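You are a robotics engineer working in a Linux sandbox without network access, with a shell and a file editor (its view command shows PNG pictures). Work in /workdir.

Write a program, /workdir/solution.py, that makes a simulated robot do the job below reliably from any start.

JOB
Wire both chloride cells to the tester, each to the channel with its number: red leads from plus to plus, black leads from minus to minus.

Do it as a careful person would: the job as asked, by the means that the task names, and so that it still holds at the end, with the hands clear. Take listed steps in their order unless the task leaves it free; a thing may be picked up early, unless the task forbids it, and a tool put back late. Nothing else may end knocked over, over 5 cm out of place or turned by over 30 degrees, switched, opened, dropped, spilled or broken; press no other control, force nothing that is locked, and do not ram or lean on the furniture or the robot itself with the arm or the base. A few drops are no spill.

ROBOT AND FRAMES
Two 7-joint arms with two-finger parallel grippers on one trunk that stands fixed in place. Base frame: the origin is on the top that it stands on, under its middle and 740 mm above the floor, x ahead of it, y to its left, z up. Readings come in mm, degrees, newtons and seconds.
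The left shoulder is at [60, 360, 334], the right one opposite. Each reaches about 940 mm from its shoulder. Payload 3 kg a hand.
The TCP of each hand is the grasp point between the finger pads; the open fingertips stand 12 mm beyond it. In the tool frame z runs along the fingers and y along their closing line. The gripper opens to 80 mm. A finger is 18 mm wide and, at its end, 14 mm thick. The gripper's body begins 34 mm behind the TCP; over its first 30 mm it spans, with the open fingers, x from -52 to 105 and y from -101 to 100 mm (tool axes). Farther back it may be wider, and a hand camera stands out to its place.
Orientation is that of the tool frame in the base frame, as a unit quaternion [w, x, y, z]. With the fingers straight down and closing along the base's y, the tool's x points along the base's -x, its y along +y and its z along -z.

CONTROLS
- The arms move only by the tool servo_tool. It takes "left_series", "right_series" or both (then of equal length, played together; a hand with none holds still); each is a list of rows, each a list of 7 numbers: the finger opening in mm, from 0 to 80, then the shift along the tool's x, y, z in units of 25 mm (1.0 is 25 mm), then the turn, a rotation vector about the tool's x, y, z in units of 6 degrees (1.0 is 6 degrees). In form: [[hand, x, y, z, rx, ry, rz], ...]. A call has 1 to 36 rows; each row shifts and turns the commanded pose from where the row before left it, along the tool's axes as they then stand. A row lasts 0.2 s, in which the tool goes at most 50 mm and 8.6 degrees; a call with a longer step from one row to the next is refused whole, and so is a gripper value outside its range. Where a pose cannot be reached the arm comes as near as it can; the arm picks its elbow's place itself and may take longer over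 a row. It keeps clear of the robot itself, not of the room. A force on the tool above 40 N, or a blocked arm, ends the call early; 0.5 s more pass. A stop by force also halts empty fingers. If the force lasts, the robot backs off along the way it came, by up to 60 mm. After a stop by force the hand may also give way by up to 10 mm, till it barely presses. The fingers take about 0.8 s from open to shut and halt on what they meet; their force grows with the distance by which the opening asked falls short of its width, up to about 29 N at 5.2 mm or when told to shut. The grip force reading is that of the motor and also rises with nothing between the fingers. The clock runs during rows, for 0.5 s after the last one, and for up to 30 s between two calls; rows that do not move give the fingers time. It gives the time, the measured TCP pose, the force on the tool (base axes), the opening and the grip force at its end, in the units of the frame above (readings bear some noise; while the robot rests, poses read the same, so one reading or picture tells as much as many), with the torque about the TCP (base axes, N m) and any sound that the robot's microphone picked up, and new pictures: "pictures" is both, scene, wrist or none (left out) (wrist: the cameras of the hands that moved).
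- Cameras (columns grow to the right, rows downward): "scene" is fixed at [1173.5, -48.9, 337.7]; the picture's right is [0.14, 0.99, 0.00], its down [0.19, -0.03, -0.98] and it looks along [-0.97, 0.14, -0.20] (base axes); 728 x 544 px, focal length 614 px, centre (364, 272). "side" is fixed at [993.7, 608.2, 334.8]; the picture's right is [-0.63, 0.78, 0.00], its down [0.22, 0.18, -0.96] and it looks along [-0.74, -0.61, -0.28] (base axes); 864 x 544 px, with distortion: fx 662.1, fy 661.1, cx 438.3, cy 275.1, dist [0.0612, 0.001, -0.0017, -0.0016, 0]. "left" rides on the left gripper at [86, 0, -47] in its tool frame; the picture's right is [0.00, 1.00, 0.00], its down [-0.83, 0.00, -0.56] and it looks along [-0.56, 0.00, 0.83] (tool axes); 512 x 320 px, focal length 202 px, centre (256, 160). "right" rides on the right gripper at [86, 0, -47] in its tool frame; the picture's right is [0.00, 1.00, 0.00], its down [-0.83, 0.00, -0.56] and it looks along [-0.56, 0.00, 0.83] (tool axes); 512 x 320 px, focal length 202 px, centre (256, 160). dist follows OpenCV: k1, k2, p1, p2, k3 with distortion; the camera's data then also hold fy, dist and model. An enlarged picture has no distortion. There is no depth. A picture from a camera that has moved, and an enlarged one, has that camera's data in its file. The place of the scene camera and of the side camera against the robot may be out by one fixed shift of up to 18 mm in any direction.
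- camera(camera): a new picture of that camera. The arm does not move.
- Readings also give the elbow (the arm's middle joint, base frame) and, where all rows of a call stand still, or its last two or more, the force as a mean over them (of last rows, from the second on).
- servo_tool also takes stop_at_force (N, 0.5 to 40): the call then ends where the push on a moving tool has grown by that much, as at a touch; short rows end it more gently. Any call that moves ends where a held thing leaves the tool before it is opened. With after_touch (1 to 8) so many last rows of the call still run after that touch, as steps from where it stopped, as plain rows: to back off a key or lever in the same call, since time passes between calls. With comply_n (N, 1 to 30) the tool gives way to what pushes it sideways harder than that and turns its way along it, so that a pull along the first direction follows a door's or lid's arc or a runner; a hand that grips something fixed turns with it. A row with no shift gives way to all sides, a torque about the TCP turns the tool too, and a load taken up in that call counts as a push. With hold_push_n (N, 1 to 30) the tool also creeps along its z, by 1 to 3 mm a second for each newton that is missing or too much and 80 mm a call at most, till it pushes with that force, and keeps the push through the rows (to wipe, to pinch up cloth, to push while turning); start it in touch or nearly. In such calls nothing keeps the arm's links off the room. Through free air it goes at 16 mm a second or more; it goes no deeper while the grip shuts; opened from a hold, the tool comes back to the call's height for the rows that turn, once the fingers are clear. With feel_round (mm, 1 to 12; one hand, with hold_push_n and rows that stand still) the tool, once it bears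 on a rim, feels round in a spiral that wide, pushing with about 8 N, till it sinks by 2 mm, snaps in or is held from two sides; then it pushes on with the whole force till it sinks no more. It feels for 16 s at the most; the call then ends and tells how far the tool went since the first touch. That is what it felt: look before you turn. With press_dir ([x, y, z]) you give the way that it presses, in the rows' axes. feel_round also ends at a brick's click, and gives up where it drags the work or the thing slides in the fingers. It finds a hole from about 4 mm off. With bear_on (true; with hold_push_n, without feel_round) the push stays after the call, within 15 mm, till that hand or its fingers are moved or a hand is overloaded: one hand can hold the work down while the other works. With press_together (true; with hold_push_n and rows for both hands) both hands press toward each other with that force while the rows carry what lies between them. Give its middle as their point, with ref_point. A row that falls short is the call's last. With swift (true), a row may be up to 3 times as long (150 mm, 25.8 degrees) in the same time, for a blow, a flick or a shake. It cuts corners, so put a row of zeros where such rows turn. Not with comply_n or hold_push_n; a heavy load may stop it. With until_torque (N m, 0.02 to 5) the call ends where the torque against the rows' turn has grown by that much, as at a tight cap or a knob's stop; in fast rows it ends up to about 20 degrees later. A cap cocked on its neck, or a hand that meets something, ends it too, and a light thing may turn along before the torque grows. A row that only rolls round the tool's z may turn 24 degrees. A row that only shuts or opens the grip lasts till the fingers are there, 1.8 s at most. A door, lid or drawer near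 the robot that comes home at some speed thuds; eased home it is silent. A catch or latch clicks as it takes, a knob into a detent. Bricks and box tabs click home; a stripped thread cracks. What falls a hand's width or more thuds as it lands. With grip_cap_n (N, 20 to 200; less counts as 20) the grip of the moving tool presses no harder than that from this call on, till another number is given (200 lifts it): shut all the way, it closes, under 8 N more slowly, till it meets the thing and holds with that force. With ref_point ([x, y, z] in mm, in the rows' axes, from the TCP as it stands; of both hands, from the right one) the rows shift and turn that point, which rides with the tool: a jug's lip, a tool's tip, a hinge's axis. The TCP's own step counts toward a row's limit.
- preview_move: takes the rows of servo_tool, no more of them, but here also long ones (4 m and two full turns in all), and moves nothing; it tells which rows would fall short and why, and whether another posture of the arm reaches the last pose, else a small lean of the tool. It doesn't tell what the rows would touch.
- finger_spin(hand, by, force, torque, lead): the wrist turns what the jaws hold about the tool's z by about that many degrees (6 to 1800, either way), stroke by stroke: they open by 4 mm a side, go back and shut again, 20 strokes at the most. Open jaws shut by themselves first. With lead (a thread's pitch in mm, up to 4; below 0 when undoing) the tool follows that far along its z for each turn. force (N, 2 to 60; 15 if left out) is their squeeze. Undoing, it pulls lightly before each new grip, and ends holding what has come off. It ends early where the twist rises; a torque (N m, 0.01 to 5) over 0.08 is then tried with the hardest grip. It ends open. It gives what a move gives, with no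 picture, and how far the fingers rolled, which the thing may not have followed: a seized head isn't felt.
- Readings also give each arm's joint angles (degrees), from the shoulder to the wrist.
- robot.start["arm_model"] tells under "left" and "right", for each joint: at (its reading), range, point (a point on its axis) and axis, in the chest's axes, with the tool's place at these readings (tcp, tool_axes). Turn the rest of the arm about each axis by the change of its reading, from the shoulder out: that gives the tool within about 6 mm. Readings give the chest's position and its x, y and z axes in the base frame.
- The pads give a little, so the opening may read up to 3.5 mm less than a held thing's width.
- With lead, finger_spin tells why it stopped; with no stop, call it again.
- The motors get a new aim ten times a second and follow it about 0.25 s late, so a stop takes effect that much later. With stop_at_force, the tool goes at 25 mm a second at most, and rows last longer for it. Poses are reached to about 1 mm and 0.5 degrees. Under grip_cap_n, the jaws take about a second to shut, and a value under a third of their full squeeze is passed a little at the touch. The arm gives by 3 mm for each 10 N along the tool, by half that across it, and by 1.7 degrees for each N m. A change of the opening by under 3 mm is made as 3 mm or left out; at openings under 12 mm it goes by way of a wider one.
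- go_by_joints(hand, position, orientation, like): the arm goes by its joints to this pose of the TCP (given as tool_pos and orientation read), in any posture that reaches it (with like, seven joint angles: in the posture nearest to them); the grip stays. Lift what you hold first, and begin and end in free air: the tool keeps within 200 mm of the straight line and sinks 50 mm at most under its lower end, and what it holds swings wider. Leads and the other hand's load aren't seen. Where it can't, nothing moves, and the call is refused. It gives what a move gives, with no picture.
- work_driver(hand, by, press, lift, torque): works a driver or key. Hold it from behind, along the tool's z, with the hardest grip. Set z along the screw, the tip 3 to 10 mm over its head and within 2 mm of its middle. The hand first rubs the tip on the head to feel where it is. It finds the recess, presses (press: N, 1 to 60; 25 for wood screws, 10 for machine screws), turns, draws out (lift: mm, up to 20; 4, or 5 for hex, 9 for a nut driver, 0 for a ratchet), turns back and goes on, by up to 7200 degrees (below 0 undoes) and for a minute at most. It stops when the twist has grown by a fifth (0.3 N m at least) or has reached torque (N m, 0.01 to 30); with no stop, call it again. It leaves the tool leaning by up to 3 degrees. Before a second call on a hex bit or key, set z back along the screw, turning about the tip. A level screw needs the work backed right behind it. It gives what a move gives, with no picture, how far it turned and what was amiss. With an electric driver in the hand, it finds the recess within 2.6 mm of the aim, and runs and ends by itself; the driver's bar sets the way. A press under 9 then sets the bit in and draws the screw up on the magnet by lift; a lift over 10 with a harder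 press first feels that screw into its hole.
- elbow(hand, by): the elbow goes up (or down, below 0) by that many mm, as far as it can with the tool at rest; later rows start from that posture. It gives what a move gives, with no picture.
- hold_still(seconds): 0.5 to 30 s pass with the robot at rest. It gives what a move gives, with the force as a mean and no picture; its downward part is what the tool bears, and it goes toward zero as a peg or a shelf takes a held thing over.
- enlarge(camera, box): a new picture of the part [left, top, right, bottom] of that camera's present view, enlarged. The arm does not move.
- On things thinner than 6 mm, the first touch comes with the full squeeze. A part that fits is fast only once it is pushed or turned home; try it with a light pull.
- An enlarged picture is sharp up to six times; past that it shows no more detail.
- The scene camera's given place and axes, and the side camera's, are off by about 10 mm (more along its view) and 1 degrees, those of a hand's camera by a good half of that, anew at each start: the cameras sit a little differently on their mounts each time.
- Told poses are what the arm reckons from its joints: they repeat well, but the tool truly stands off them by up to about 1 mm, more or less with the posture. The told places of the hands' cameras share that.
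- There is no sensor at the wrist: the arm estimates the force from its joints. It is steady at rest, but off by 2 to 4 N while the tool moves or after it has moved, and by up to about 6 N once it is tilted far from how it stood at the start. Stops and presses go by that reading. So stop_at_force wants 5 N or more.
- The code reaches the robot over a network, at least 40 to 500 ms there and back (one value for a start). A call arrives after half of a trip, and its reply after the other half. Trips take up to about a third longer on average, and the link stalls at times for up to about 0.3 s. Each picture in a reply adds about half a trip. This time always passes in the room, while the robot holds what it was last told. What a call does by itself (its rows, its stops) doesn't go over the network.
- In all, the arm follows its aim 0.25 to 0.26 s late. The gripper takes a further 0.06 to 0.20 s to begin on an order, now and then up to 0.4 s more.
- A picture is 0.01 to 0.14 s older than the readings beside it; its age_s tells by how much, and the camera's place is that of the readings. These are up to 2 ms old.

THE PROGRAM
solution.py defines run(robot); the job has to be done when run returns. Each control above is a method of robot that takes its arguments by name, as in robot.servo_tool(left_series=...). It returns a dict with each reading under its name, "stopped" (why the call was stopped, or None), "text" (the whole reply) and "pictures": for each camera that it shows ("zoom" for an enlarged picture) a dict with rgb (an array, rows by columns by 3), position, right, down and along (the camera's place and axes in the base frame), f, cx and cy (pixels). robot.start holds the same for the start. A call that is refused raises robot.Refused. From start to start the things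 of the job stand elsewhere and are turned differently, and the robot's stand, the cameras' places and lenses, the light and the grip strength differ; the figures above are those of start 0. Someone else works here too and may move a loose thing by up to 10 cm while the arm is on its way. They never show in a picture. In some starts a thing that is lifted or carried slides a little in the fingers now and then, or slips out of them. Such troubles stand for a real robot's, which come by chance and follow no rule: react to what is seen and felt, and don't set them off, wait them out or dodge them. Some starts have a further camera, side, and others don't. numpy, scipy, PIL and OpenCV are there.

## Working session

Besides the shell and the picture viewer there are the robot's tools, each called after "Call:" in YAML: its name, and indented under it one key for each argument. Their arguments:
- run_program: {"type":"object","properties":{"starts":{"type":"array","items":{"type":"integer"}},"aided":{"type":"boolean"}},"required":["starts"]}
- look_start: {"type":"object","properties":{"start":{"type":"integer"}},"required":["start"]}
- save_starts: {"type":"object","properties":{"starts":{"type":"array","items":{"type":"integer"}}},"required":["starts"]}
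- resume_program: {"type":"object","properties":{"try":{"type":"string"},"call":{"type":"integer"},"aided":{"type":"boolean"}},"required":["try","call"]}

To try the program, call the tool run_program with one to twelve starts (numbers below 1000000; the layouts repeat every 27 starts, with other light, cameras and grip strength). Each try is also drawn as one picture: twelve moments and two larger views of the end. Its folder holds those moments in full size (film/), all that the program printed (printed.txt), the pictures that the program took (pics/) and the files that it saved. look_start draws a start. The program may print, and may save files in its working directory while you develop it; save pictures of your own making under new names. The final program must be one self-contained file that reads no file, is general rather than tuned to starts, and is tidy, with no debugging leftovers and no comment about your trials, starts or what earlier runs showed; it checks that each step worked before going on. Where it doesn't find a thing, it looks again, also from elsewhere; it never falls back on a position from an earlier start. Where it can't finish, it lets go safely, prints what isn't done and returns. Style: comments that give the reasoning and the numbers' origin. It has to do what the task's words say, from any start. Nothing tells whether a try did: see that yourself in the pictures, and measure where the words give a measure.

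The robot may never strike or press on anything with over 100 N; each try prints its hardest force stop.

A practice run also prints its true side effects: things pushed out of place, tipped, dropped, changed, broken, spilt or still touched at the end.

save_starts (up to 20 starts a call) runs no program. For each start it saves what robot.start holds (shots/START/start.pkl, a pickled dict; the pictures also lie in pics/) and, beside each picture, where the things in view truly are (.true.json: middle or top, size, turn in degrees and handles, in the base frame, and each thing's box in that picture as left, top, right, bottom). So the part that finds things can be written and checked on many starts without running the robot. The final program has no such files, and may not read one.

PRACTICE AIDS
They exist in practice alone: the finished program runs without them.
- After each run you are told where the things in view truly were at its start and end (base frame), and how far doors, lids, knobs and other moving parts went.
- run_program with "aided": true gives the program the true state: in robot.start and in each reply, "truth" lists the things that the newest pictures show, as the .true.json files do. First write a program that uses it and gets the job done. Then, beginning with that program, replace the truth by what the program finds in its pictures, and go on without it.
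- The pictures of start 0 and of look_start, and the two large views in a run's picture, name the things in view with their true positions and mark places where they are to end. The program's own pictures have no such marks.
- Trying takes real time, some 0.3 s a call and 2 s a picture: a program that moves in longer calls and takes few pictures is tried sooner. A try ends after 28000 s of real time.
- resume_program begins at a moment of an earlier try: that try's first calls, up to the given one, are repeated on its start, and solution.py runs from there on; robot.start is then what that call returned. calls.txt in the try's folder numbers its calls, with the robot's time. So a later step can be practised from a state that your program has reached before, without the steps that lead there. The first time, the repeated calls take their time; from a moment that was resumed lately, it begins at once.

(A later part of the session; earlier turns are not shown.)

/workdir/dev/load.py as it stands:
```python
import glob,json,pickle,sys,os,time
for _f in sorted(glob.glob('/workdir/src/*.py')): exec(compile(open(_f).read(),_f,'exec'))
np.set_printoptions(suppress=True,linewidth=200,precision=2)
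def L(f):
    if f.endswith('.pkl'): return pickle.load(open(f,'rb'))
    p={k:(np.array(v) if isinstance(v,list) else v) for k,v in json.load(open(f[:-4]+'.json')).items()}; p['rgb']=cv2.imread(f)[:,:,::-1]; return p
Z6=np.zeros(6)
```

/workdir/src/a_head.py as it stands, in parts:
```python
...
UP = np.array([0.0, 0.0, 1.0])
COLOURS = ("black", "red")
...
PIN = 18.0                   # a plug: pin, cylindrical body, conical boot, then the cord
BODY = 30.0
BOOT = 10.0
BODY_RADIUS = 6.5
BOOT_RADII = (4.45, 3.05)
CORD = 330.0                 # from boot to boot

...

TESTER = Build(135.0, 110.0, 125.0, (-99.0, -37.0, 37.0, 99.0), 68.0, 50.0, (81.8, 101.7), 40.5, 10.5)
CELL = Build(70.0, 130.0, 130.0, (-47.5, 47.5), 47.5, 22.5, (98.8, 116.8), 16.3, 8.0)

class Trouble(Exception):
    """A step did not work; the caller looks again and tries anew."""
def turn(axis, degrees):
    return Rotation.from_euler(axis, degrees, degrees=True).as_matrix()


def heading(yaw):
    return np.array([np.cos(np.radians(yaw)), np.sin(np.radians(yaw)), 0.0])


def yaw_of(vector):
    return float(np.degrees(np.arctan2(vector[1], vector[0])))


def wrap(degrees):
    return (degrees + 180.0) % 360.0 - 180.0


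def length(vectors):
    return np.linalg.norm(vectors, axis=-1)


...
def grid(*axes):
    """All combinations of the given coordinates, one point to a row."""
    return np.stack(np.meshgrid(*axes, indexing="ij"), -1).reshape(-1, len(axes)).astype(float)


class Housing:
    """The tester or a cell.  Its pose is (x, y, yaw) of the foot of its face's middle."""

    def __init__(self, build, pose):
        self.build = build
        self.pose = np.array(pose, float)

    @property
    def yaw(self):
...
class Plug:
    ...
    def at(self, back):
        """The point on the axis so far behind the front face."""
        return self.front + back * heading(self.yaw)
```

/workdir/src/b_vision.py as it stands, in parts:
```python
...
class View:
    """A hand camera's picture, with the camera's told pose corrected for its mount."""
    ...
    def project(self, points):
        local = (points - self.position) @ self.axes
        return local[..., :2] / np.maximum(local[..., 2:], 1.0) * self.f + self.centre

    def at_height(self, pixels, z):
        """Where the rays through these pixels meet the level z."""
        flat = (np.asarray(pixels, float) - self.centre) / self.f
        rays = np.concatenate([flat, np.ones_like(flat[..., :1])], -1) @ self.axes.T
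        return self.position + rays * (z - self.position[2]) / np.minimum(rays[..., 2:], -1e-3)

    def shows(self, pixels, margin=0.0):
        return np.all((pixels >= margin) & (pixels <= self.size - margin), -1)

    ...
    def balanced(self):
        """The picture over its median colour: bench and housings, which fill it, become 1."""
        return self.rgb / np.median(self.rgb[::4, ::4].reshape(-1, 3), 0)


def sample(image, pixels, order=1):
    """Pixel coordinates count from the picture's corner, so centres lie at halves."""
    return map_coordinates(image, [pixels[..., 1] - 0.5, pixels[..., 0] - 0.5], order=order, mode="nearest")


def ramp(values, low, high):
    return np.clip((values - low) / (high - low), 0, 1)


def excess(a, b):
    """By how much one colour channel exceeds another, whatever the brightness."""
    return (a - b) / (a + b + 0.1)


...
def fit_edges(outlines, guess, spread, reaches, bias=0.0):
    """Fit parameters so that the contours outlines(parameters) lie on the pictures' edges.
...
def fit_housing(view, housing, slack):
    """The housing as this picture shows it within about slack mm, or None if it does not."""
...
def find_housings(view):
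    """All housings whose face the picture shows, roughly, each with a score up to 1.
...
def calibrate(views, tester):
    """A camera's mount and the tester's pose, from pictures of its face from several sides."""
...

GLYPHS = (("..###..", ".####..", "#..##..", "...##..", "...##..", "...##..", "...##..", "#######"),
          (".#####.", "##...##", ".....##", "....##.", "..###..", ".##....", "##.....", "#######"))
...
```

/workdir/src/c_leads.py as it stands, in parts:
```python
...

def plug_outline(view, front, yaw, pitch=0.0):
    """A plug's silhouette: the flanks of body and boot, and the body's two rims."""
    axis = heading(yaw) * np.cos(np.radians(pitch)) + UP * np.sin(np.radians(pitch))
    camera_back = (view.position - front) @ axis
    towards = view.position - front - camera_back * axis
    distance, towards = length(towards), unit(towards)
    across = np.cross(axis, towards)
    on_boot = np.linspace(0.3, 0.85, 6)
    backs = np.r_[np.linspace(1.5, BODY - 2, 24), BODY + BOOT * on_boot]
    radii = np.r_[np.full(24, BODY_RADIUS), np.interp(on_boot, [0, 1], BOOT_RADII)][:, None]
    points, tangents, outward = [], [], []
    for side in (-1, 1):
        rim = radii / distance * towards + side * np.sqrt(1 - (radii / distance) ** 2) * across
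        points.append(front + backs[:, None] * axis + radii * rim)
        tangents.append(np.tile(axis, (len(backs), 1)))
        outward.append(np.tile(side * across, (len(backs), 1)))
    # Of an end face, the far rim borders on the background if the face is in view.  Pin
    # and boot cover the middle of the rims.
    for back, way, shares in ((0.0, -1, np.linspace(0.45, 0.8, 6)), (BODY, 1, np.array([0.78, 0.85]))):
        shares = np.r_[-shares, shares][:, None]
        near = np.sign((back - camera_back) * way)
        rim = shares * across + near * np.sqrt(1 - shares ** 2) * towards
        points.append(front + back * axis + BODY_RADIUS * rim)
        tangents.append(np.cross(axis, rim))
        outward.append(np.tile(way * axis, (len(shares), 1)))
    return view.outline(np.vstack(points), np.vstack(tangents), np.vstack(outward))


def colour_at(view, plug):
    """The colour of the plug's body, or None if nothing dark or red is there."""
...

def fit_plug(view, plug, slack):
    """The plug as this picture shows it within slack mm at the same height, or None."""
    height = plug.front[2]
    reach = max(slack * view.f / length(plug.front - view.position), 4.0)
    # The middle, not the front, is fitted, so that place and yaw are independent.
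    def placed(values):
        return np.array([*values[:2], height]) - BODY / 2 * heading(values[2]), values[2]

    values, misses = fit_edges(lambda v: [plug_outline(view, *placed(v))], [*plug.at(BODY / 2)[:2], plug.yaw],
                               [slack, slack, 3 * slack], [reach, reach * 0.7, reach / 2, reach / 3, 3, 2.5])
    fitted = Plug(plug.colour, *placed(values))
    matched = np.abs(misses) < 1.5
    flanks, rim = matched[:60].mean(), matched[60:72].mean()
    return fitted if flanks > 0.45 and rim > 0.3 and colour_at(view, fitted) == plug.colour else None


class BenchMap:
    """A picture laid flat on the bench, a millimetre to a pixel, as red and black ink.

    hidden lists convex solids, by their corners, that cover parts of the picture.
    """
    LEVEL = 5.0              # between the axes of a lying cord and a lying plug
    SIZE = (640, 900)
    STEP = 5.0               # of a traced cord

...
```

View /workdir/tmp/v.png

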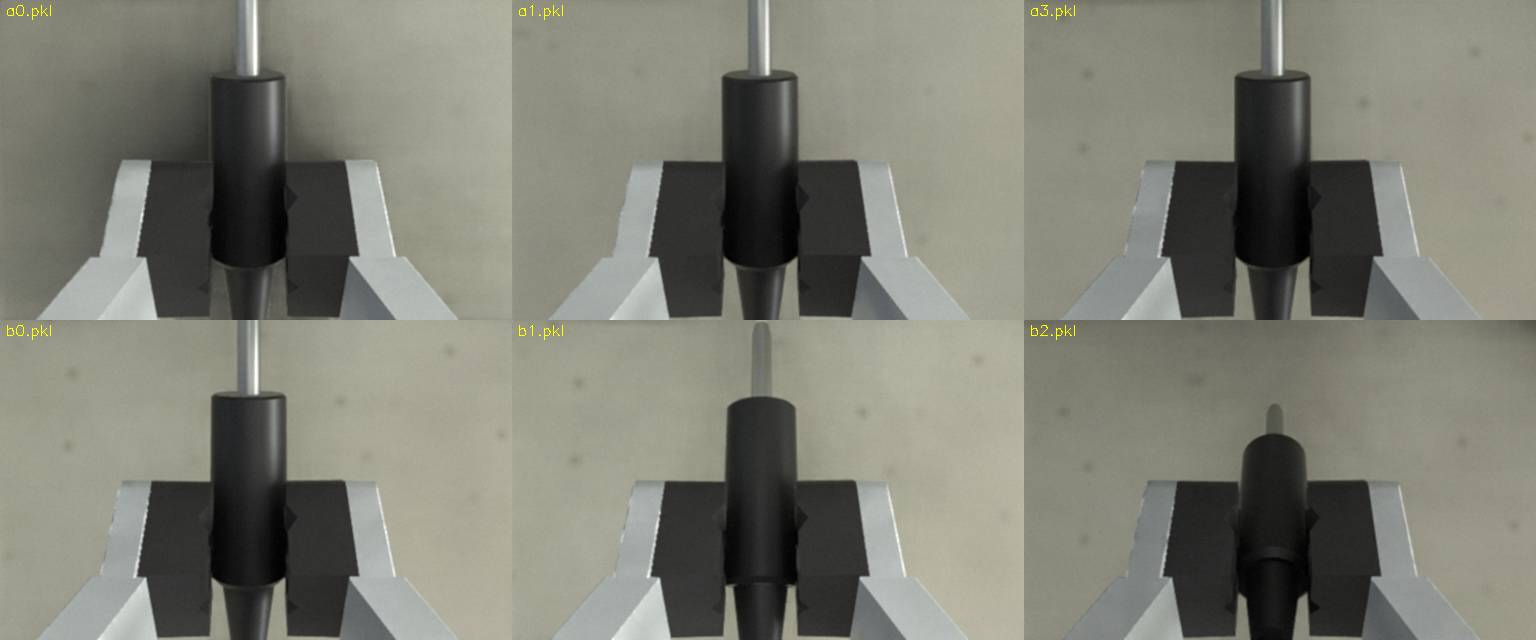

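```bash
cd /workdir && python - <<'E'
s=open('src/c_leads.py').read()
a=s.index("class BenchMap:")
s=s[:a]+'''def fit_held(view, plug):
    """The pin tip of a held plug with height and pitch left free, to tell if it has slid."""
    def outlines(v):
        return [plug_outline(view, v[:3], v[3], v[4])]

    values, misses = fit_edges(outlines, [*plug.front, plug.yaw, 0], [3, 3, 3, 3, 5], [12, 8, 5, 3, 2.5])
    return values, np.mean(np.abs(misses) < 1.5)


def gap_at(view, seated):
    """How far the plug in a socket stands proud of the pose seated, or None if none is there.

    The front rim is lost against the disc of the same colour, so the rear rim is sought.
    """
    gaps = np.arange(-3.0, PIN, 0.25)
    contrasts = []
    for gap in gaps:
        _, pixels, normals = plug_outline(view, seated.at(gap), seated.yaw)
        step = 0.8 * view.f / length(seated.front - view.position) * normals[REAR_RIM]
        inside, outside = (sample(view.light, pixels[REAR_RIM] + way * step) for way in (-1, 1))
        contrasts.append(np.mean((outside - inside) / (outside + inside + 0.01)))
    gap = float(gaps[np.argmax(contrasts)])
    there = colour_at(view, Plug(seated.colour, seated.at(gap + 12), seated.yaw)) == seated.colour
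    return gap if there and max(contrasts) > 0.15 else None


class BenchMap:
    """Pictures laid flat on the bench, a millimetre to a pixel, as red and black ink."""
    LEVEL = 5.0              # between the axes of a lying cord and a lying plug
    ORIGIN = np.array([130.0, -760.0])
    SIZE = (640, 1520)       # all that the hands can reach in front of the arms' bases
    STEP = 5.0               # of a traced cord

    def __init__(self):
        self.views = []
        self.detail, self.seen = np.zeros((2, *self.SIZE), np.float32)
        self.ink = dict(zip(COLOURS, np.zeros((2, *self.SIZE), np.float32)))

    @staticmethod
    def detail_of(view, points):
        """Pixels to the millimetre, less for a slanting ray, which shows cords too thick."""
        return view.f * view.position[2] ** 2 / length(points - view.position) ** 3

    def add(self, view, hidden):
        """Take over what this picture shows best; hidden lists convex solids by their corners."""
        points = grid(*(o + np.arange(n) + 0.5 for o, n in zip(self.ORIGIN, self.SIZE)), [self.LEVEL])
        points = points.reshape(*self.SIZE, 3)
        pixels = view.project(points)
        free = np.ones(view.rgb.shape[:2], np.uint8)
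        for corners in hidden:
            hull = cv2.convexHull(view.project(corners).clip(-5000, 5000).astype(np.int32))
            cv2.fillConvexPoly(free, hull, 0)
        detail = self.detail_of(view, points) * sample(free, pixels, 0) * view.shows(pixels, 1)
        sharp = cv2.GaussianBlur(view.balanced(), (0, 0), 0.5 * view.f / view.position[2])
        flat = cv2.remap(sharp, (pixels - 0.5).astype(np.float32), None, cv2.INTER_CUBIC,
                         borderMode=cv2.BORDER_REPLICATE)
        # Closing with a square wider than two plugs leaves the bare bench and its broad shadows.
        bare = cv2.morphologyEx(cv2.GaussianBlur(flat[..., 1], (0, 0), 2), cv2.MORPH_CLOSE, np.ones((33, 33)))
        r, g, _ = cv2.split(flat / np.maximum(bare, 0.15)[..., None])
        # Against the bench, red has an excess of 0.5, black a green of 0.3 and shadow of 0.75.
        inks = {"red": ramp(excess(r, g), 0.12, 0.34), "black": ramp(g, 0.72, 0.52) * ramp(excess(r, g), 0.16, 0.08)}
        better = detail > self.detail
        for colour, ink in inks.items():     # closing fills the streak of gloss on a plug
            self.ink[colour][better] = cv2.morphologyEx(ink, cv2.MORPH_CLOSE, np.ones((3, 3)))[better]
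        self.detail[better], self.seen[better] = detail[better], 1
        self.views.append(view)

    def value(self, image, points):
        return sample(image, (points[..., :2] - self.ORIGIN)[..., ::-1])

    def clutter(self, point, yaw, backs, sides):
        """The area in square millimetres that leads cover of a rectangle along a plug."""
        points = point[:2] + grid(np.arange(*backs), np.arange(*sides)) @ turn("z", yaw)[:2, :2].T
        return sum(float(self.value(ink, points).sum()) for ink in self.ink.values())

    def plugs(self, colour):
        """The lying plugs of this colour, the clearest first."""
        ink = self.ink[colour]
        # Points as (behind the body's middle, sideways), with the ink due there and a weight:
        # both halves of the body and the boot are inked; beside them and ahead nothing is.
        parts = ((grid([-12, -8, -4, 0], [-4.5, 0, 4.5]), 1, 2), (grid([0, 4, 8, 12], [-4.5, 0, 4.5]), 1, 2),
                 (grid([18, 22, 26, 30], [0]), 1, 1), (grid(np.arange(-12, 13, 6), [-11, 11]), 0, 1.5),
                 (grid([24, 28], [-7, 7]), 0, 0.7), (grid([-19, -22], [-5, 5]), 0, 1),
                 (grid([-38, -42, -46], [-2, 0, 2]), 0, 0.7))
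        whole = cv2.erode(self.seen, np.ones((15, 15)))
        middles = np.argwhere((cv2.blur(ink, (9, 9)) * whole)[::2, ::2] > 0.55) * 2 + self.ORIGIN + 0.5
        yaws = np.arange(-180, 180, 6)
        scores = np.zeros((len(middles), len(yaws)))
        for (column, yaw), (points, due, weight) in itertools.product(enumerate(yaws), parts):
            places = middles[:, None] + points @ turn("z", yaw)[:2, :2].T
            fits = (1 - np.abs(self.value(ink, places) - due)) * (0.5 + 0.5 * self.value(self.seen, places))
            scores[:, column] += weight * fits.mean(1) / sum(part[2] for part in parts)
        plugs = []
        for row in np.argsort(-scores.max(1)):
            yaw, score = float(yaws[scores[row].argmax()]), scores[row].max()
            plug = Plug(colour, np.array([*middles[row], BODY_RADIUS]) - BODY / 2 * heading(yaw), yaw, score)
            if score > 0.76 and all(length(plug.at(b) - other.at(a)) > 10 for other in plugs
                                    for a in (5, 15, 25, 35) for b in (10, 20)):
                plugs.append(plug)
        return plugs

    def follow(self, plug):
        """Beam search along the first half of a plug's cord: paths, end headings and costs."""
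        # A seated plug is above the bench and shows on the map where the ray through it lands.
        view = max(self.views, key=lambda v: self.detail_of(v, plug.at(BODY) * [1, 1, 0]))
        boot, beyond = (view.at_height(view.project(plug.at(BODY + BOOT + d)), self.LEVEL) for d in (0, 5))
        bends = np.array([-20, -11, -5, 0, 5, 11, 20])
        paths, yaws, costs = boot[None, None, :2], np.array([yaw_of(beyond - boot)]), np.zeros(1)
        ink = cv2.GaussianBlur(self.ink[plug.colour], (0, 0), 1.0)
        for _ in range(round(CORD / 2 / self.STEP)):
            parents = np.repeat(np.arange(len(yaws)), len(bends))
            bend = np.tile(bends, len(yaws))
            yaws = yaws[parents] + bend
            ends = paths[parents, -1] + self.STEP * np.c_[np.cos(np.radians(yaws)), np.sin(np.radians(yaws))]
            blank = 1 - np.minimum(1.8 * self.value(ink, ends), 1)
            # A hidden stretch is neither for nor against a path.
            costs = costs[parents] + np.where(self.value(self.seen, ends) > 0.5, blank, 0.3) + (bend / 35) ** 2
            order = np.argsort(costs)
            cells = np.c_[ends / 2.5, yaws / 10][order].round().astype(int) @ [1 << 24, 1 << 12, 1]
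            keep = order[np.sort(np.unique(cells, return_index=True)[1])[:700]]
            paths = np.concatenate([paths[parents[keep]], ends[keep, None]], 1)
            yaws, costs = yaws[keep], costs[keep]
        return paths, yaws, costs

    def pairs(self, plugs):
        """Which of these plugs (of one colour) share a cord, as pairs of indices.

        Two traced halves are one cord if they meet head on.  The cost counts steps without
        ink: a cord in full view has under 10, two strange halves have 30 and more.
        """
        halves = [self.follow(plug) for plug in plugs]
        joins = []
        for i, j in itertools.combinations(range(len(plugs)), 2):
            (paths_a, yaws_a, costs_a), (paths_b, yaws_b, costs_b) = halves[i], halves[j]
            gap = paths_b[None, :, -1] - paths_a[:, None, -1]
            ahead = np.c_[np.cos(np.radians(yaws_a)), np.sin(np.radians(yaws_a))][:, None]
            along = np.sum(gap * ahead, -1)
            aside = length(gap - along[..., None] * ahead)
            kink = wrap(yaws_b[None] - yaws_a[:, None] + 180)
            misfit = np.sqrt((along / 10) ** 2 + (aside / 5) ** 2 + (kink / 20) ** 2)
            joins.append((float(np.min(costs_a[:, None] + costs_b[None] + misfit)), i, j))
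        self.joins = sorted(joins)
        pairs = []
        for cost, i, j in sorted(joins):
            if cost < 19 and not any({i, j} & set(pair) for pair in pairs):
                pairs.append((i, j))
        return pairs
'''
s=s.replace("np.array([0.78, 0.85])","np.linspace(0.76, 0.9, 4)")
s=s.replace("def plug_outline(","FLANKS, FRONT_RIM, REAR_RIM = slice(0, 60), slice(60, 72), slice(72, 80)     # of plug_outline\n\n\ndef plug_outline(")
s=s.replace("matched[:60].mean(), matched[60:72].mean()","matched[FLANKS].mean(), matched[FRONT_RIM].mean()")
s=s.replace("def fit_plug(view, plug, slack):","def fit_plug(view, plug, slack, shown=1.0):").replace("flanks > 0.45 and","flanks > 0.45 * shown and")
open('src/c_leads.py','w').write(s)

s=open('src/b_vision.py').read()
a=s.index("GLYPHS = ")
s=s[:a]+'''# The strokes of a bold 1 and 2, in units of the digit's height from its middle (y downward).
GLYPHS = (([(-0.24, -0.26), (0.02, -0.42), (0.02, 0.42)], [(-0.24, 0.43), (0.25, 0.43)]),
          ([(-0.23, -0.26), (-0.15, -0.39), (0.0, -0.43), (0.15, -0.39), (0.22, -0.24), (0.15, -0.06),
            (-0.13, 0.18), (-0.25, 0.42), (0.26, 0.42)],))


def looks_like_two(view, housing, side):
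    """Above 0 if the label on this side (-1 or 1) ends in a 2, below 0 if in a 1."""
    b = housing.build
    scale = 40               # samples to the digit's height
    sideways = side * b.label_at + b.digit_at + np.arange(-24, 25) * b.digit_height / scale
    heights = np.mean(b.label_z) - np.arange(-30, 31) * b.digit_height / scale
    patch = sample(view.rgb[..., 0], view.project(housing.place(grid([0], sideways, heights))))
    patch = patch.reshape(len(sideways), len(heights)).T.astype(np.float32)
    matches = []
    for strokes in GLYPHS:
        ink = np.zeros((47, 35), np.float32)
        cv2.polylines(ink, [np.int32(np.round(np.array(s) * scale + [17, 23])) for s in strokes], False, 1.0, 6)
        matches.append(cv2.matchTemplate(patch, cv2.GaussianBlur(ink, (0, 0), 2.5), cv2.TM_CCOEFF_NORMED).max())
    return matches[1] - matches[0]
'''
open('src/b_vision.py','w').write(s)
s=open('src/a_head.py').read()
s=s.replace("40.5, 10.5)","39.6, 11.7)").replace("16.3, 8.0)","15.4, 8.2)").replace("CORD = 330.0","CORD = 335.0")
s=s.replace("class Housing:",'''def corners(low, high):
    return grid(*zip(low, high))


class Housing:''')
open('src/a_head.py','w').write(s)
E
cat > src/d_motion.py <<'E'


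# -------------------------------------------------------------------------------- motion

# A lying plug can be taken with up to 45 degrees of lean before the hand's body meets the
# bench, and the camera clears the housings at a socket from 30 degrees on.
LEAN = 40.0
TRAVEL_Z = 74.0              # the TCP's height at which fingers and plug pass over seated plugs
CAMERA = np.array([86.0, 0.0, -47.0])        # in the tool frame; close enough to aim with
CAMERA_TILT = 34.0           # the line of sight from the tool's z, toward the fingers


@dataclass
class Pose:
    """A hand pose.  At yaw 0 the fingers close along y, and a lean points them at the robot."""
    position: np.ndarray
    yaw: float
    lean: float = LEAN

    @classmethod
    def with_camera_at(cls, position, yaw, lean):
        pose = cls(np.array(position, float), yaw, lean)
        return pose.moved(-pose.axes @ CAMERA)

    @classmethod
    def pinching(cls, point, yaw, lean=LEAN):
        """With the fingertips' lowest edge on the bench at this point."""
        pose = cls(np.array([*point[:2], 0.0]), yaw, lean)
        return pose.moved(-pose.axes @ [-9.0 if lean > 0 else 0.0, 0.0, 12.0])

    @property
    def axes(self):
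        return turn("z", self.yaw) @ turn("y", self.lean) @ np.diag([-1.0, 1.0, -1.0])

    def place(self, local):
        return self.position + local @ self.axes.T

    def moved(self, shift):
        return Pose(self.position + shift, self.yaw, self.lean)

    def raised_to(self, z):
        return self.moved(UP * max(z - self.position[2], 0.0))

    def steps_to(self, goal, step, angle=7.0):
        shift, yaw, lean = goal.position - self.position, goal.yaw - self.yaw, goal.lean - self.lean
        count = int(np.ceil(max(length(shift) / step, np.hypot(yaw, lean) / angle, 1)))
        return [Pose(self.position + k * shift, self.yaw + k * yaw, self.lean + k * lean)
                for k in np.arange(1, count + 1) / count]


def surface(low, high):
    """Points on the faces of a box, at most 12 mm apart."""
    points = grid(*(np.linspace(a, b, int(np.ceil(abs(b - a) / 12)) + 1) for a, b in zip(low, high)))
    return points[np.any(np.isclose(points, low) | np.isclose(points, high), 1)]


# Boxes round the hand in the tool frame, within the given span: the body's narrow and wide
# part, the box on its back, the camera with its bracket, and the wrist.
HAND = np.vstack([surface(*box) for box in (
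    ([-21, -102, -60], [21, 102, -34]), ([-31, -102, -105], [31, 102, -60]), ([-54, -18, -84], [-31, 18, -46]),
    ([68, -24, -85], [105, 24, -52]), ([31, -24, -110], [85, 24, -80]), ([-55, -55, -210], [55, 55, -105]))])
FINGER = np.vstack([surface([-9, 0, -10], [9, 14, 12]), surface([-10, 0, -34], [10, 27, -10])])


def hand_points(opening):
    finger = FINGER + [0, opening / 2, 0]
    return np.vstack([HAND, finger, finger * [1, -1, 1]])


def clearance(points, obstacles):
    """The least distance from these points to any (housing, boxes in its frame)."""
    least = np.inf
    for housing, boxes in obstacles:
        local = housing.local(points)
        for low, high in boxes:
            least = min(least, length(np.maximum(np.maximum(low - local, local - high), 0)).min())
    return least


class Arm:
    """One arm with its camera; side is 1 for the left and -1 for the right."""

    def __init__(self, robot, name, side):
        self.robot, self.name, self.side = robot, name, side
        self.reading = robot.start
        self.mount = np.zeros(6)
        self.opening = 80.0
        self.parking = Pose(np.array([430.0, side * 560.0, 290.0]), 0.0)

    def read(self, quantity):
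        return np.array(self.reading[f"{self.name}_{quantity}"], float)

    @property
    def axes(self):
        return Rotation.from_quat(np.roll(self.read("orientation"), -1)).as_matrix()

    @property
    def pose(self):
        x, y, z = self.axes.T
        return Pose(self.read("tool_pos"), wrap(yaw_of(y) - 90), float(np.degrees(np.arctan2(x[2], -z[2]))))

    @property
    def width(self):
        return float(self.read("gripper_width"))

    def spare_reach(self, pose):
        """How far inside the arm's range a pose lies.

        From the arm model: the last joint's axis is 207 mm behind the TCP and 88 mm beside
        the wrist's centre, which can be 260 to 700 mm from the shoulder.
        """
        arm = pose.place(np.array([0, 0, -207.0])) - [60, self.side * 360, 334]
        along = arm @ pose.axes[:, 2]
        distance = np.hypot(along, np.sqrt(arm @ arm - along ** 2) - 88)
        return min(700 - distance, distance - 260)

    def call(self, control, **arguments):
        try:
            return control(**arguments)
        except self.robot.Refused as refusal:
            raise Trouble(f"a call was refused: {refusal}") from refusal

    def play(self, rows, **options):
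        """Rows of shift and turn; tells why they were stopped, if they were."""
        series = [[self.opening, *map(float, row)] for row in rows]
        self.reading = self.call(self.robot.servo_tool, **{f"{self.name}_series": series}, **options)
        return self.reading["stopped"]

    def rows_through(self, goals, step):
        """Rows from the measured pose, so that what the last move fell short is made good."""
        pose, axes, rows = self.pose, self.axes, []
        for goal in goals:
            for following in pose.steps_to(goal, step):
                rows.append([*(following.position - pose.position) @ axes / 25,
                             *Rotation.from_matrix(axes.T @ following.axes).as_rotvec(degrees=True) / 6])
                pose, axes = following, following.axes
        return rows

    def move(self, *goals, step=40.0):
        """Through free air, step mm to a row."""
        rows = self.rows_through(goals, step)
        for first in range(0, len(rows), 36):
            stopped = self.play(rows[first:first + 36])
            if stopped:
                raise Trouble(f"the {self.name} hand was stopped: {stopped}")
        if length(self.pose.position - goals[-1].position) > 12:
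            raise Trouble(f"the {self.name} hand fell short of its goal")

    def settle(self, goal, tolerance=0.4):
        """Go to a pose close by and make good what friction in the joints holds back."""
        for _ in range(3):
            if self.play(self.rows_through([goal], 10.0) + [[0] * 6]):
                raise Trouble(f"the {self.name} hand met something")
            if length(self.pose.position - goal.position) < tolerance:
                break

    def nudge(self, shift, step, force=None):
        """Shift the commanded pose, which keeps up a push; true if a force ended the move."""
        count = int(np.ceil(length(shift) / step))
        options = {"stop_at_force": force} if force else {}
        return bool(self.play([[*shift @ self.axes / 25 / count, 0, 0, 0]] * count, **options))

    def grip(self, opening):
        self.opening = float(opening)
        self.play([[0] * 6] * 3)

    def look(self, at=None, zoom=1.0):
        """A picture, enlarged round a point if one is given."""
        if at is None:
            return View(self.call(self.robot.camera, camera=self.name)["pictures"][self.name], self.mount)
        picture = self.robot.start["pictures"][self.name]
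        size = np.array(picture["rgb"].shape[1::-1])
        right, down, along = (self.axes @ turn("y", -CAMERA_TILT) @ turn("z", 90)).T
        ray = at - self.pose.position - self.axes @ (CAMERA + turn("y", -CAMERA_TILT) @ turn("z", 90) @ self.mount[:3])
        half = size / 2 / zoom
        middle = np.clip(size / 2 + picture["f"] * np.array([ray @ right, ray @ down]) / (ray @ along), half, size - half)
        box = [int(v) for v in (*(middle - half), *(middle + half))]
        return View(self.call(self.robot.enlarge, camera=self.name, box=box)["pictures"]["zoom"], self.mount)

    def finger_shadows(self):
        """Solids that safely cover the fingers, to mask them in a picture."""
        inner = self.width / 2
        return [self.pose.place(corners([-12, side * (inner - 4), -34], [12, side * (inner + 30), 15])) for side in (-1, 1)]
E
python - <<'E'
exec(open('/workdir/dev/load.py').read())
print(turn("y", -CAMERA_TILT) @ turn("z", 90), len(HAND), len(FINGER))
import os; os.chdir('/workdir')
D='runs/007_start0/'
for h in ('right','left'):
    V=[View(L(f'{D}t{h}{i}.pkl'),Z6) for i in range(4)]
    r=find_housings(V[0]); m,T=calibrate(V,r[0][1])
    for v in V: print([round(float(looks_like_two(v,T,s)),2) for s in (-1,1)])
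    for i in range(3):
        v=View(L(f'{D}c{h}{i}.pkl'),m); r=[x for x in find_housings(v) if x[1].build is CELL]
        if r: c=fit_housing(v,r[0][1],6); print('cell',[round(float(looks_like_two(v,c,s)),2) for s in (-1,1)])
for i in range(20):
    p=L(f'shots/{i}/start.pkl'); q=p['pictures']['right']; A=Rotation.from_quat(np.roll(p['right_orientation'],-1)).as_matrix()
    print(i,(q['position']-p['right_tool_pos'])@A,q['along']@A,round(q['f']),q['rgb'].shape,list(p['pictures']),p['right_tool_pos'],p['left_tool_pos'],p['chest position'])
E
cat dev/e6.py
```

```text
[[ 0.   -0.83 -0.56]
 [ 1.    0.    0.  ]
 [ 0.   -0.56  0.83]] 1448 60
[-0.3, 0.16]
[-0.32, 0.07]
[-0.29, 0.16]
[-0.33, 0.08]
cell [-0.3, -0.27]
cell [-0.29, -0.25]
cell [-0.26, -0.31]
[-0.37, 0.24]
[-0.35, 0.16]
[-0.33, 0.23]
[-0.35, 0.18]
cell [0.27, 0.24]
0 [ 84.9  -0.1 -47.8] [-0.56 -0.    0.83] 202 (320, 512, 3) ['scene', 'right', 'left', 'side'] [565.2, -112.1, 326.0] [551.6, 287.9, 355.1] [0.0, 0.1, 333.8]
1 [ 86.2    0.99 -48.1 ] [-0.56 -0.    0.83] 202 (320, 512, 3) ['scene', 'right', 'left', 'side'] [584.8, -90.9, 345.9] [390.4, 401.3, 385.3] [0.1, 0.1, 334.0]
2 [ 85.5  -0.7 -47.5] [-0.56  0.    0.83] 202 (320, 512, 3) ['scene', 'right', 'left', 'side'] [529.3, -330.2, 351.3] [648.0, 261.8, 385.4] [-0.1, -0.1, 334.0]
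3 [ 85.3  -0.5 -47.8] [-0.56 -0.    0.83] 202 (320, 512, 3) ['scene', 'right', 'left', 'side'] [669.6, -6.3, 309.8] [500.3, 478.6, 349.1] [-0.2, -0.0, 334.0]
4 [ 85.5   -0.6  -47.97] [-0.56  0.    0.83] 202 (320, 512, 3) ['scene', 'right', 'left', 'side'] [433.4, -402.2, 375.3] [528.7, 17.5, 318.8] [0.0, -0.2, 334.0]
5 [ 85.4   0.6 -48.1] [-0.56  0.    0.83] 202 (320, 512, 3) ['scene', 'right', 'left', 'side'] [674.4, -172.3, 363.1] [483.2, 261.3, 343.9] [-0.0, -0.2, 334.0]
6 [ 85.6    0.47 -48.  ] [-0.56 -0.    0.83] 202 (320, 512, 3) ['scene', 'right', 'left', 'side'] [533.9, -117.5, 400.0] [474.1, 222.0, 359.1] [-0.1, -0.3, 334.0]
7 [ 85.5   -0.9  -48.23] [-0.56 -0.    0.83] 202 (320, 512, 3) ['scene', 'right', 'left', 'side'] [636.2, -248.6, 306.4] [507.1, 231.3, 395.4] [0.1, -0.1, 334.0]
8 [ 85.6    0.83 -48.  ] [-0.56  0.    0.83] 202 (320, 512, 3) ['scene', 'right', 'left', 'side'] [536.1, -67.0, 332.6] [386.8, 363.3, 384.9] [-0.0, -0.1, 334.1]
9 [ 85.5    0.57 -48.  ] [-0.56 -0.    0.83] 202 (320, 512, 3) ['scene', 'right', 'left', 'side'] [540.6, -145.0, 326.7] [540.2, 325.3, 397.0] [-0.1, 0.0, 334.3]
10 [ 86.2    0.17 -47.8 ] [-0.56 -0.    0.83] 202 (320, 512, 3) ['scene', 'right', 'left', 'side'] [479.0, -240.3, 333.4] [636.2, 248.9, 350.2] [0.2, 0.1, 334.0]
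11 [ 85.9   0.5 -47.9] [-0.56  0.    0.83] 202 (320, 512, 3) ['scene', 'right', 'left', 'side'] [419.6, -418.3, 383.1] [485.3, 11.8, 362.4] [-0.1, -0.2, 334.1]
12 [ 85.1   0.2 -48. ] [-0.56  0.    0.83] 202 (320, 512, 3) ['scene', 'right', 'left', 'side'] [635.1, -237.2, 312.3] [456.6, 256.5, 393.9] [0.0, 0.0, 334.0]
13 [ 85.3    0.67 -47.9 ] [-0.56 -0.    0.83] 202 (320, 512, 3) ['scene', 'right', 'left', 'side'] [589.5, -290.4, 311.9] [504.8, 99.0, 353.7] [0.2, -0.0, 334.1]
14 [ 86.5  -0.5 -48.1] [-0.56  0.    0.83] 202 (320, 512, 3) ['scene', 'right', 'left', 'side'] [652.8, -150.8, 306.6] [470.3, 248.1, 385.4] [0.0, -0.0, 334.0]
15 [ 85.2    0.37 -47.9 ] [-0.56 -0.    0.83] 202 (320, 512, 3) ['scene', 'right', 'left', 'side'] [481.1, -60.9, 360.4] [472.9, 437.0, 368.1] [-0.0, -0.0, 333.9]
16 [ 85.5   -0.77 -48.  ] [-0.56  0.    0.83] 202 (320, 512, 3) ['scene', 'right', 'left', 'side'] [527.9, -74.8, 388.4] [417.2, 326.5, 378.6] [-0.1, -0.0, 333.9]
17 [ 85.     0.27 -47.8 ] [-0.56 -0.    0.83] 202 (320, 512, 3) ['scene', 'right', 'left', 'side'] [489.2, -488.2, 405.6] [615.5, -6.2, 381.8] [-0.0, -0.1, 334.0]
18 [ 85.3  -0.7 -48.1] [-0.56  0.    0.83] 202 (320, 512, 3) ['scene', 'right', 'left', 'side'] [550.0, -239.1, 337.7] [544.5, 169.7, 359.2] [0.1, 0.0, 333.8]
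19 [ 86.4   0.5 -48.3] [-0.56 -0.    0.83] 202 (320, 512, 3) ['scene', 'right', 'left', 'side'] [442.0, -343.6, 318.3] [555.6, 69.6, 354.9] [0.0, 0.0, 333.9]
def proj(p, X):
    d = np.array(X,float)-p['position']; z = d@p['along']
    return np.array([p['cx']+p['f']*(d@p['right'])/z, p['cy']+p['f']*(d@p['down'])/z])
def campose(g,h):
    p,R=g.pose(h)
    return dict(position=p+R@[86,0,-47], right=R@[0,1,0], down=R@[-.8264,0,-.5632], along=R@[-.5632,0,.8264], f=201.6,cx=256,cy=160)
def zoom(g,h,name,X,k):
    u,v=proj(campose(g,h),X); w,hh=256/k,160/k
    u=np.clip(u,w,512-w); v=np.clip(v,hh,320-hh)
    return g.snap(h,name,[u-w,v-hh,u+w,v+hh])

def campos(c,R): return np.array(c,float)-R@[86,0,-47]
def run(robot):
    g = Rig(robot)
    T=np.array([303,57,65.])
    g.move('left',[([450,520,300],ori(0,20))])
    for h in ('right','left'):
        sg=1 if h=='right' else -1
        for i,(c,yaw,lean) in enumerate([((470,0,270),0,62),((440,-90,270),-30,55),((440,90,270),30,55),((400,0,280),0,36),((440,0,190),0,70),((400,-60,160),0,55),((400,60,160),0,55)]):
            R=ori(yaw,lean); c=np.array(c)+[0,T[1],0]
            g.move(h,[(campos(c,R),R)]); g.show(h)
            zoom(g,h,f't{h}{i}',T+[0,c[1]-T[1] if i>4 else 0,0],1.7 if i<4 else 1.2 if i==4 else 1.5)
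        C=np.array([300,-203,70.]) if h=='right' else np.array([307,316,70.])
        for i,(c,yaw,lean) in enumerate([((140,0,200),0,66),((100,-70,200),-25,55),((100,70,200),25,55),((-20,0,260),0,40)]):
            R=ori(yaw,lean); c=C+c-[0,0,70*(i<3)]
            g.move(h,[(campos(c,R),R)]); g.show(h)
            zoom(g,h,f'c{h}{i}',C-[55*(i==3),0,-50*(i==3)],1.3 if i<3 else 1.6)
        if h=='right':
            R=ori(0,34); g.move(h,[(campos([260,-40,330],R),R)]); g.snap(h,'top')
        P=np.array([425,19,6.5]) if h=='right' else np.array([443,84,6.5]); y=26 if h=='right' else 2
        for i,(c,yaw,lean) in enumerate([((0,0,150),y,34),((0,0,125),y,34),((0,50,130),y,34),((50,0,130),y,50)]):
            R=ori(yaw,lean); c=P+rot('z',y)@c
            g.move(h,[(campos(c,R)+[0,0,100*(i==0)],R),(campos(c,R),R)]); g.show(h)
            zoom(g,h,f'p{h}{i}',P,2.6)
        g.move(h,[(g.pose(h)[0]+[0,0,150],R),([450,-520*sg,300],ori(0,20))])
```

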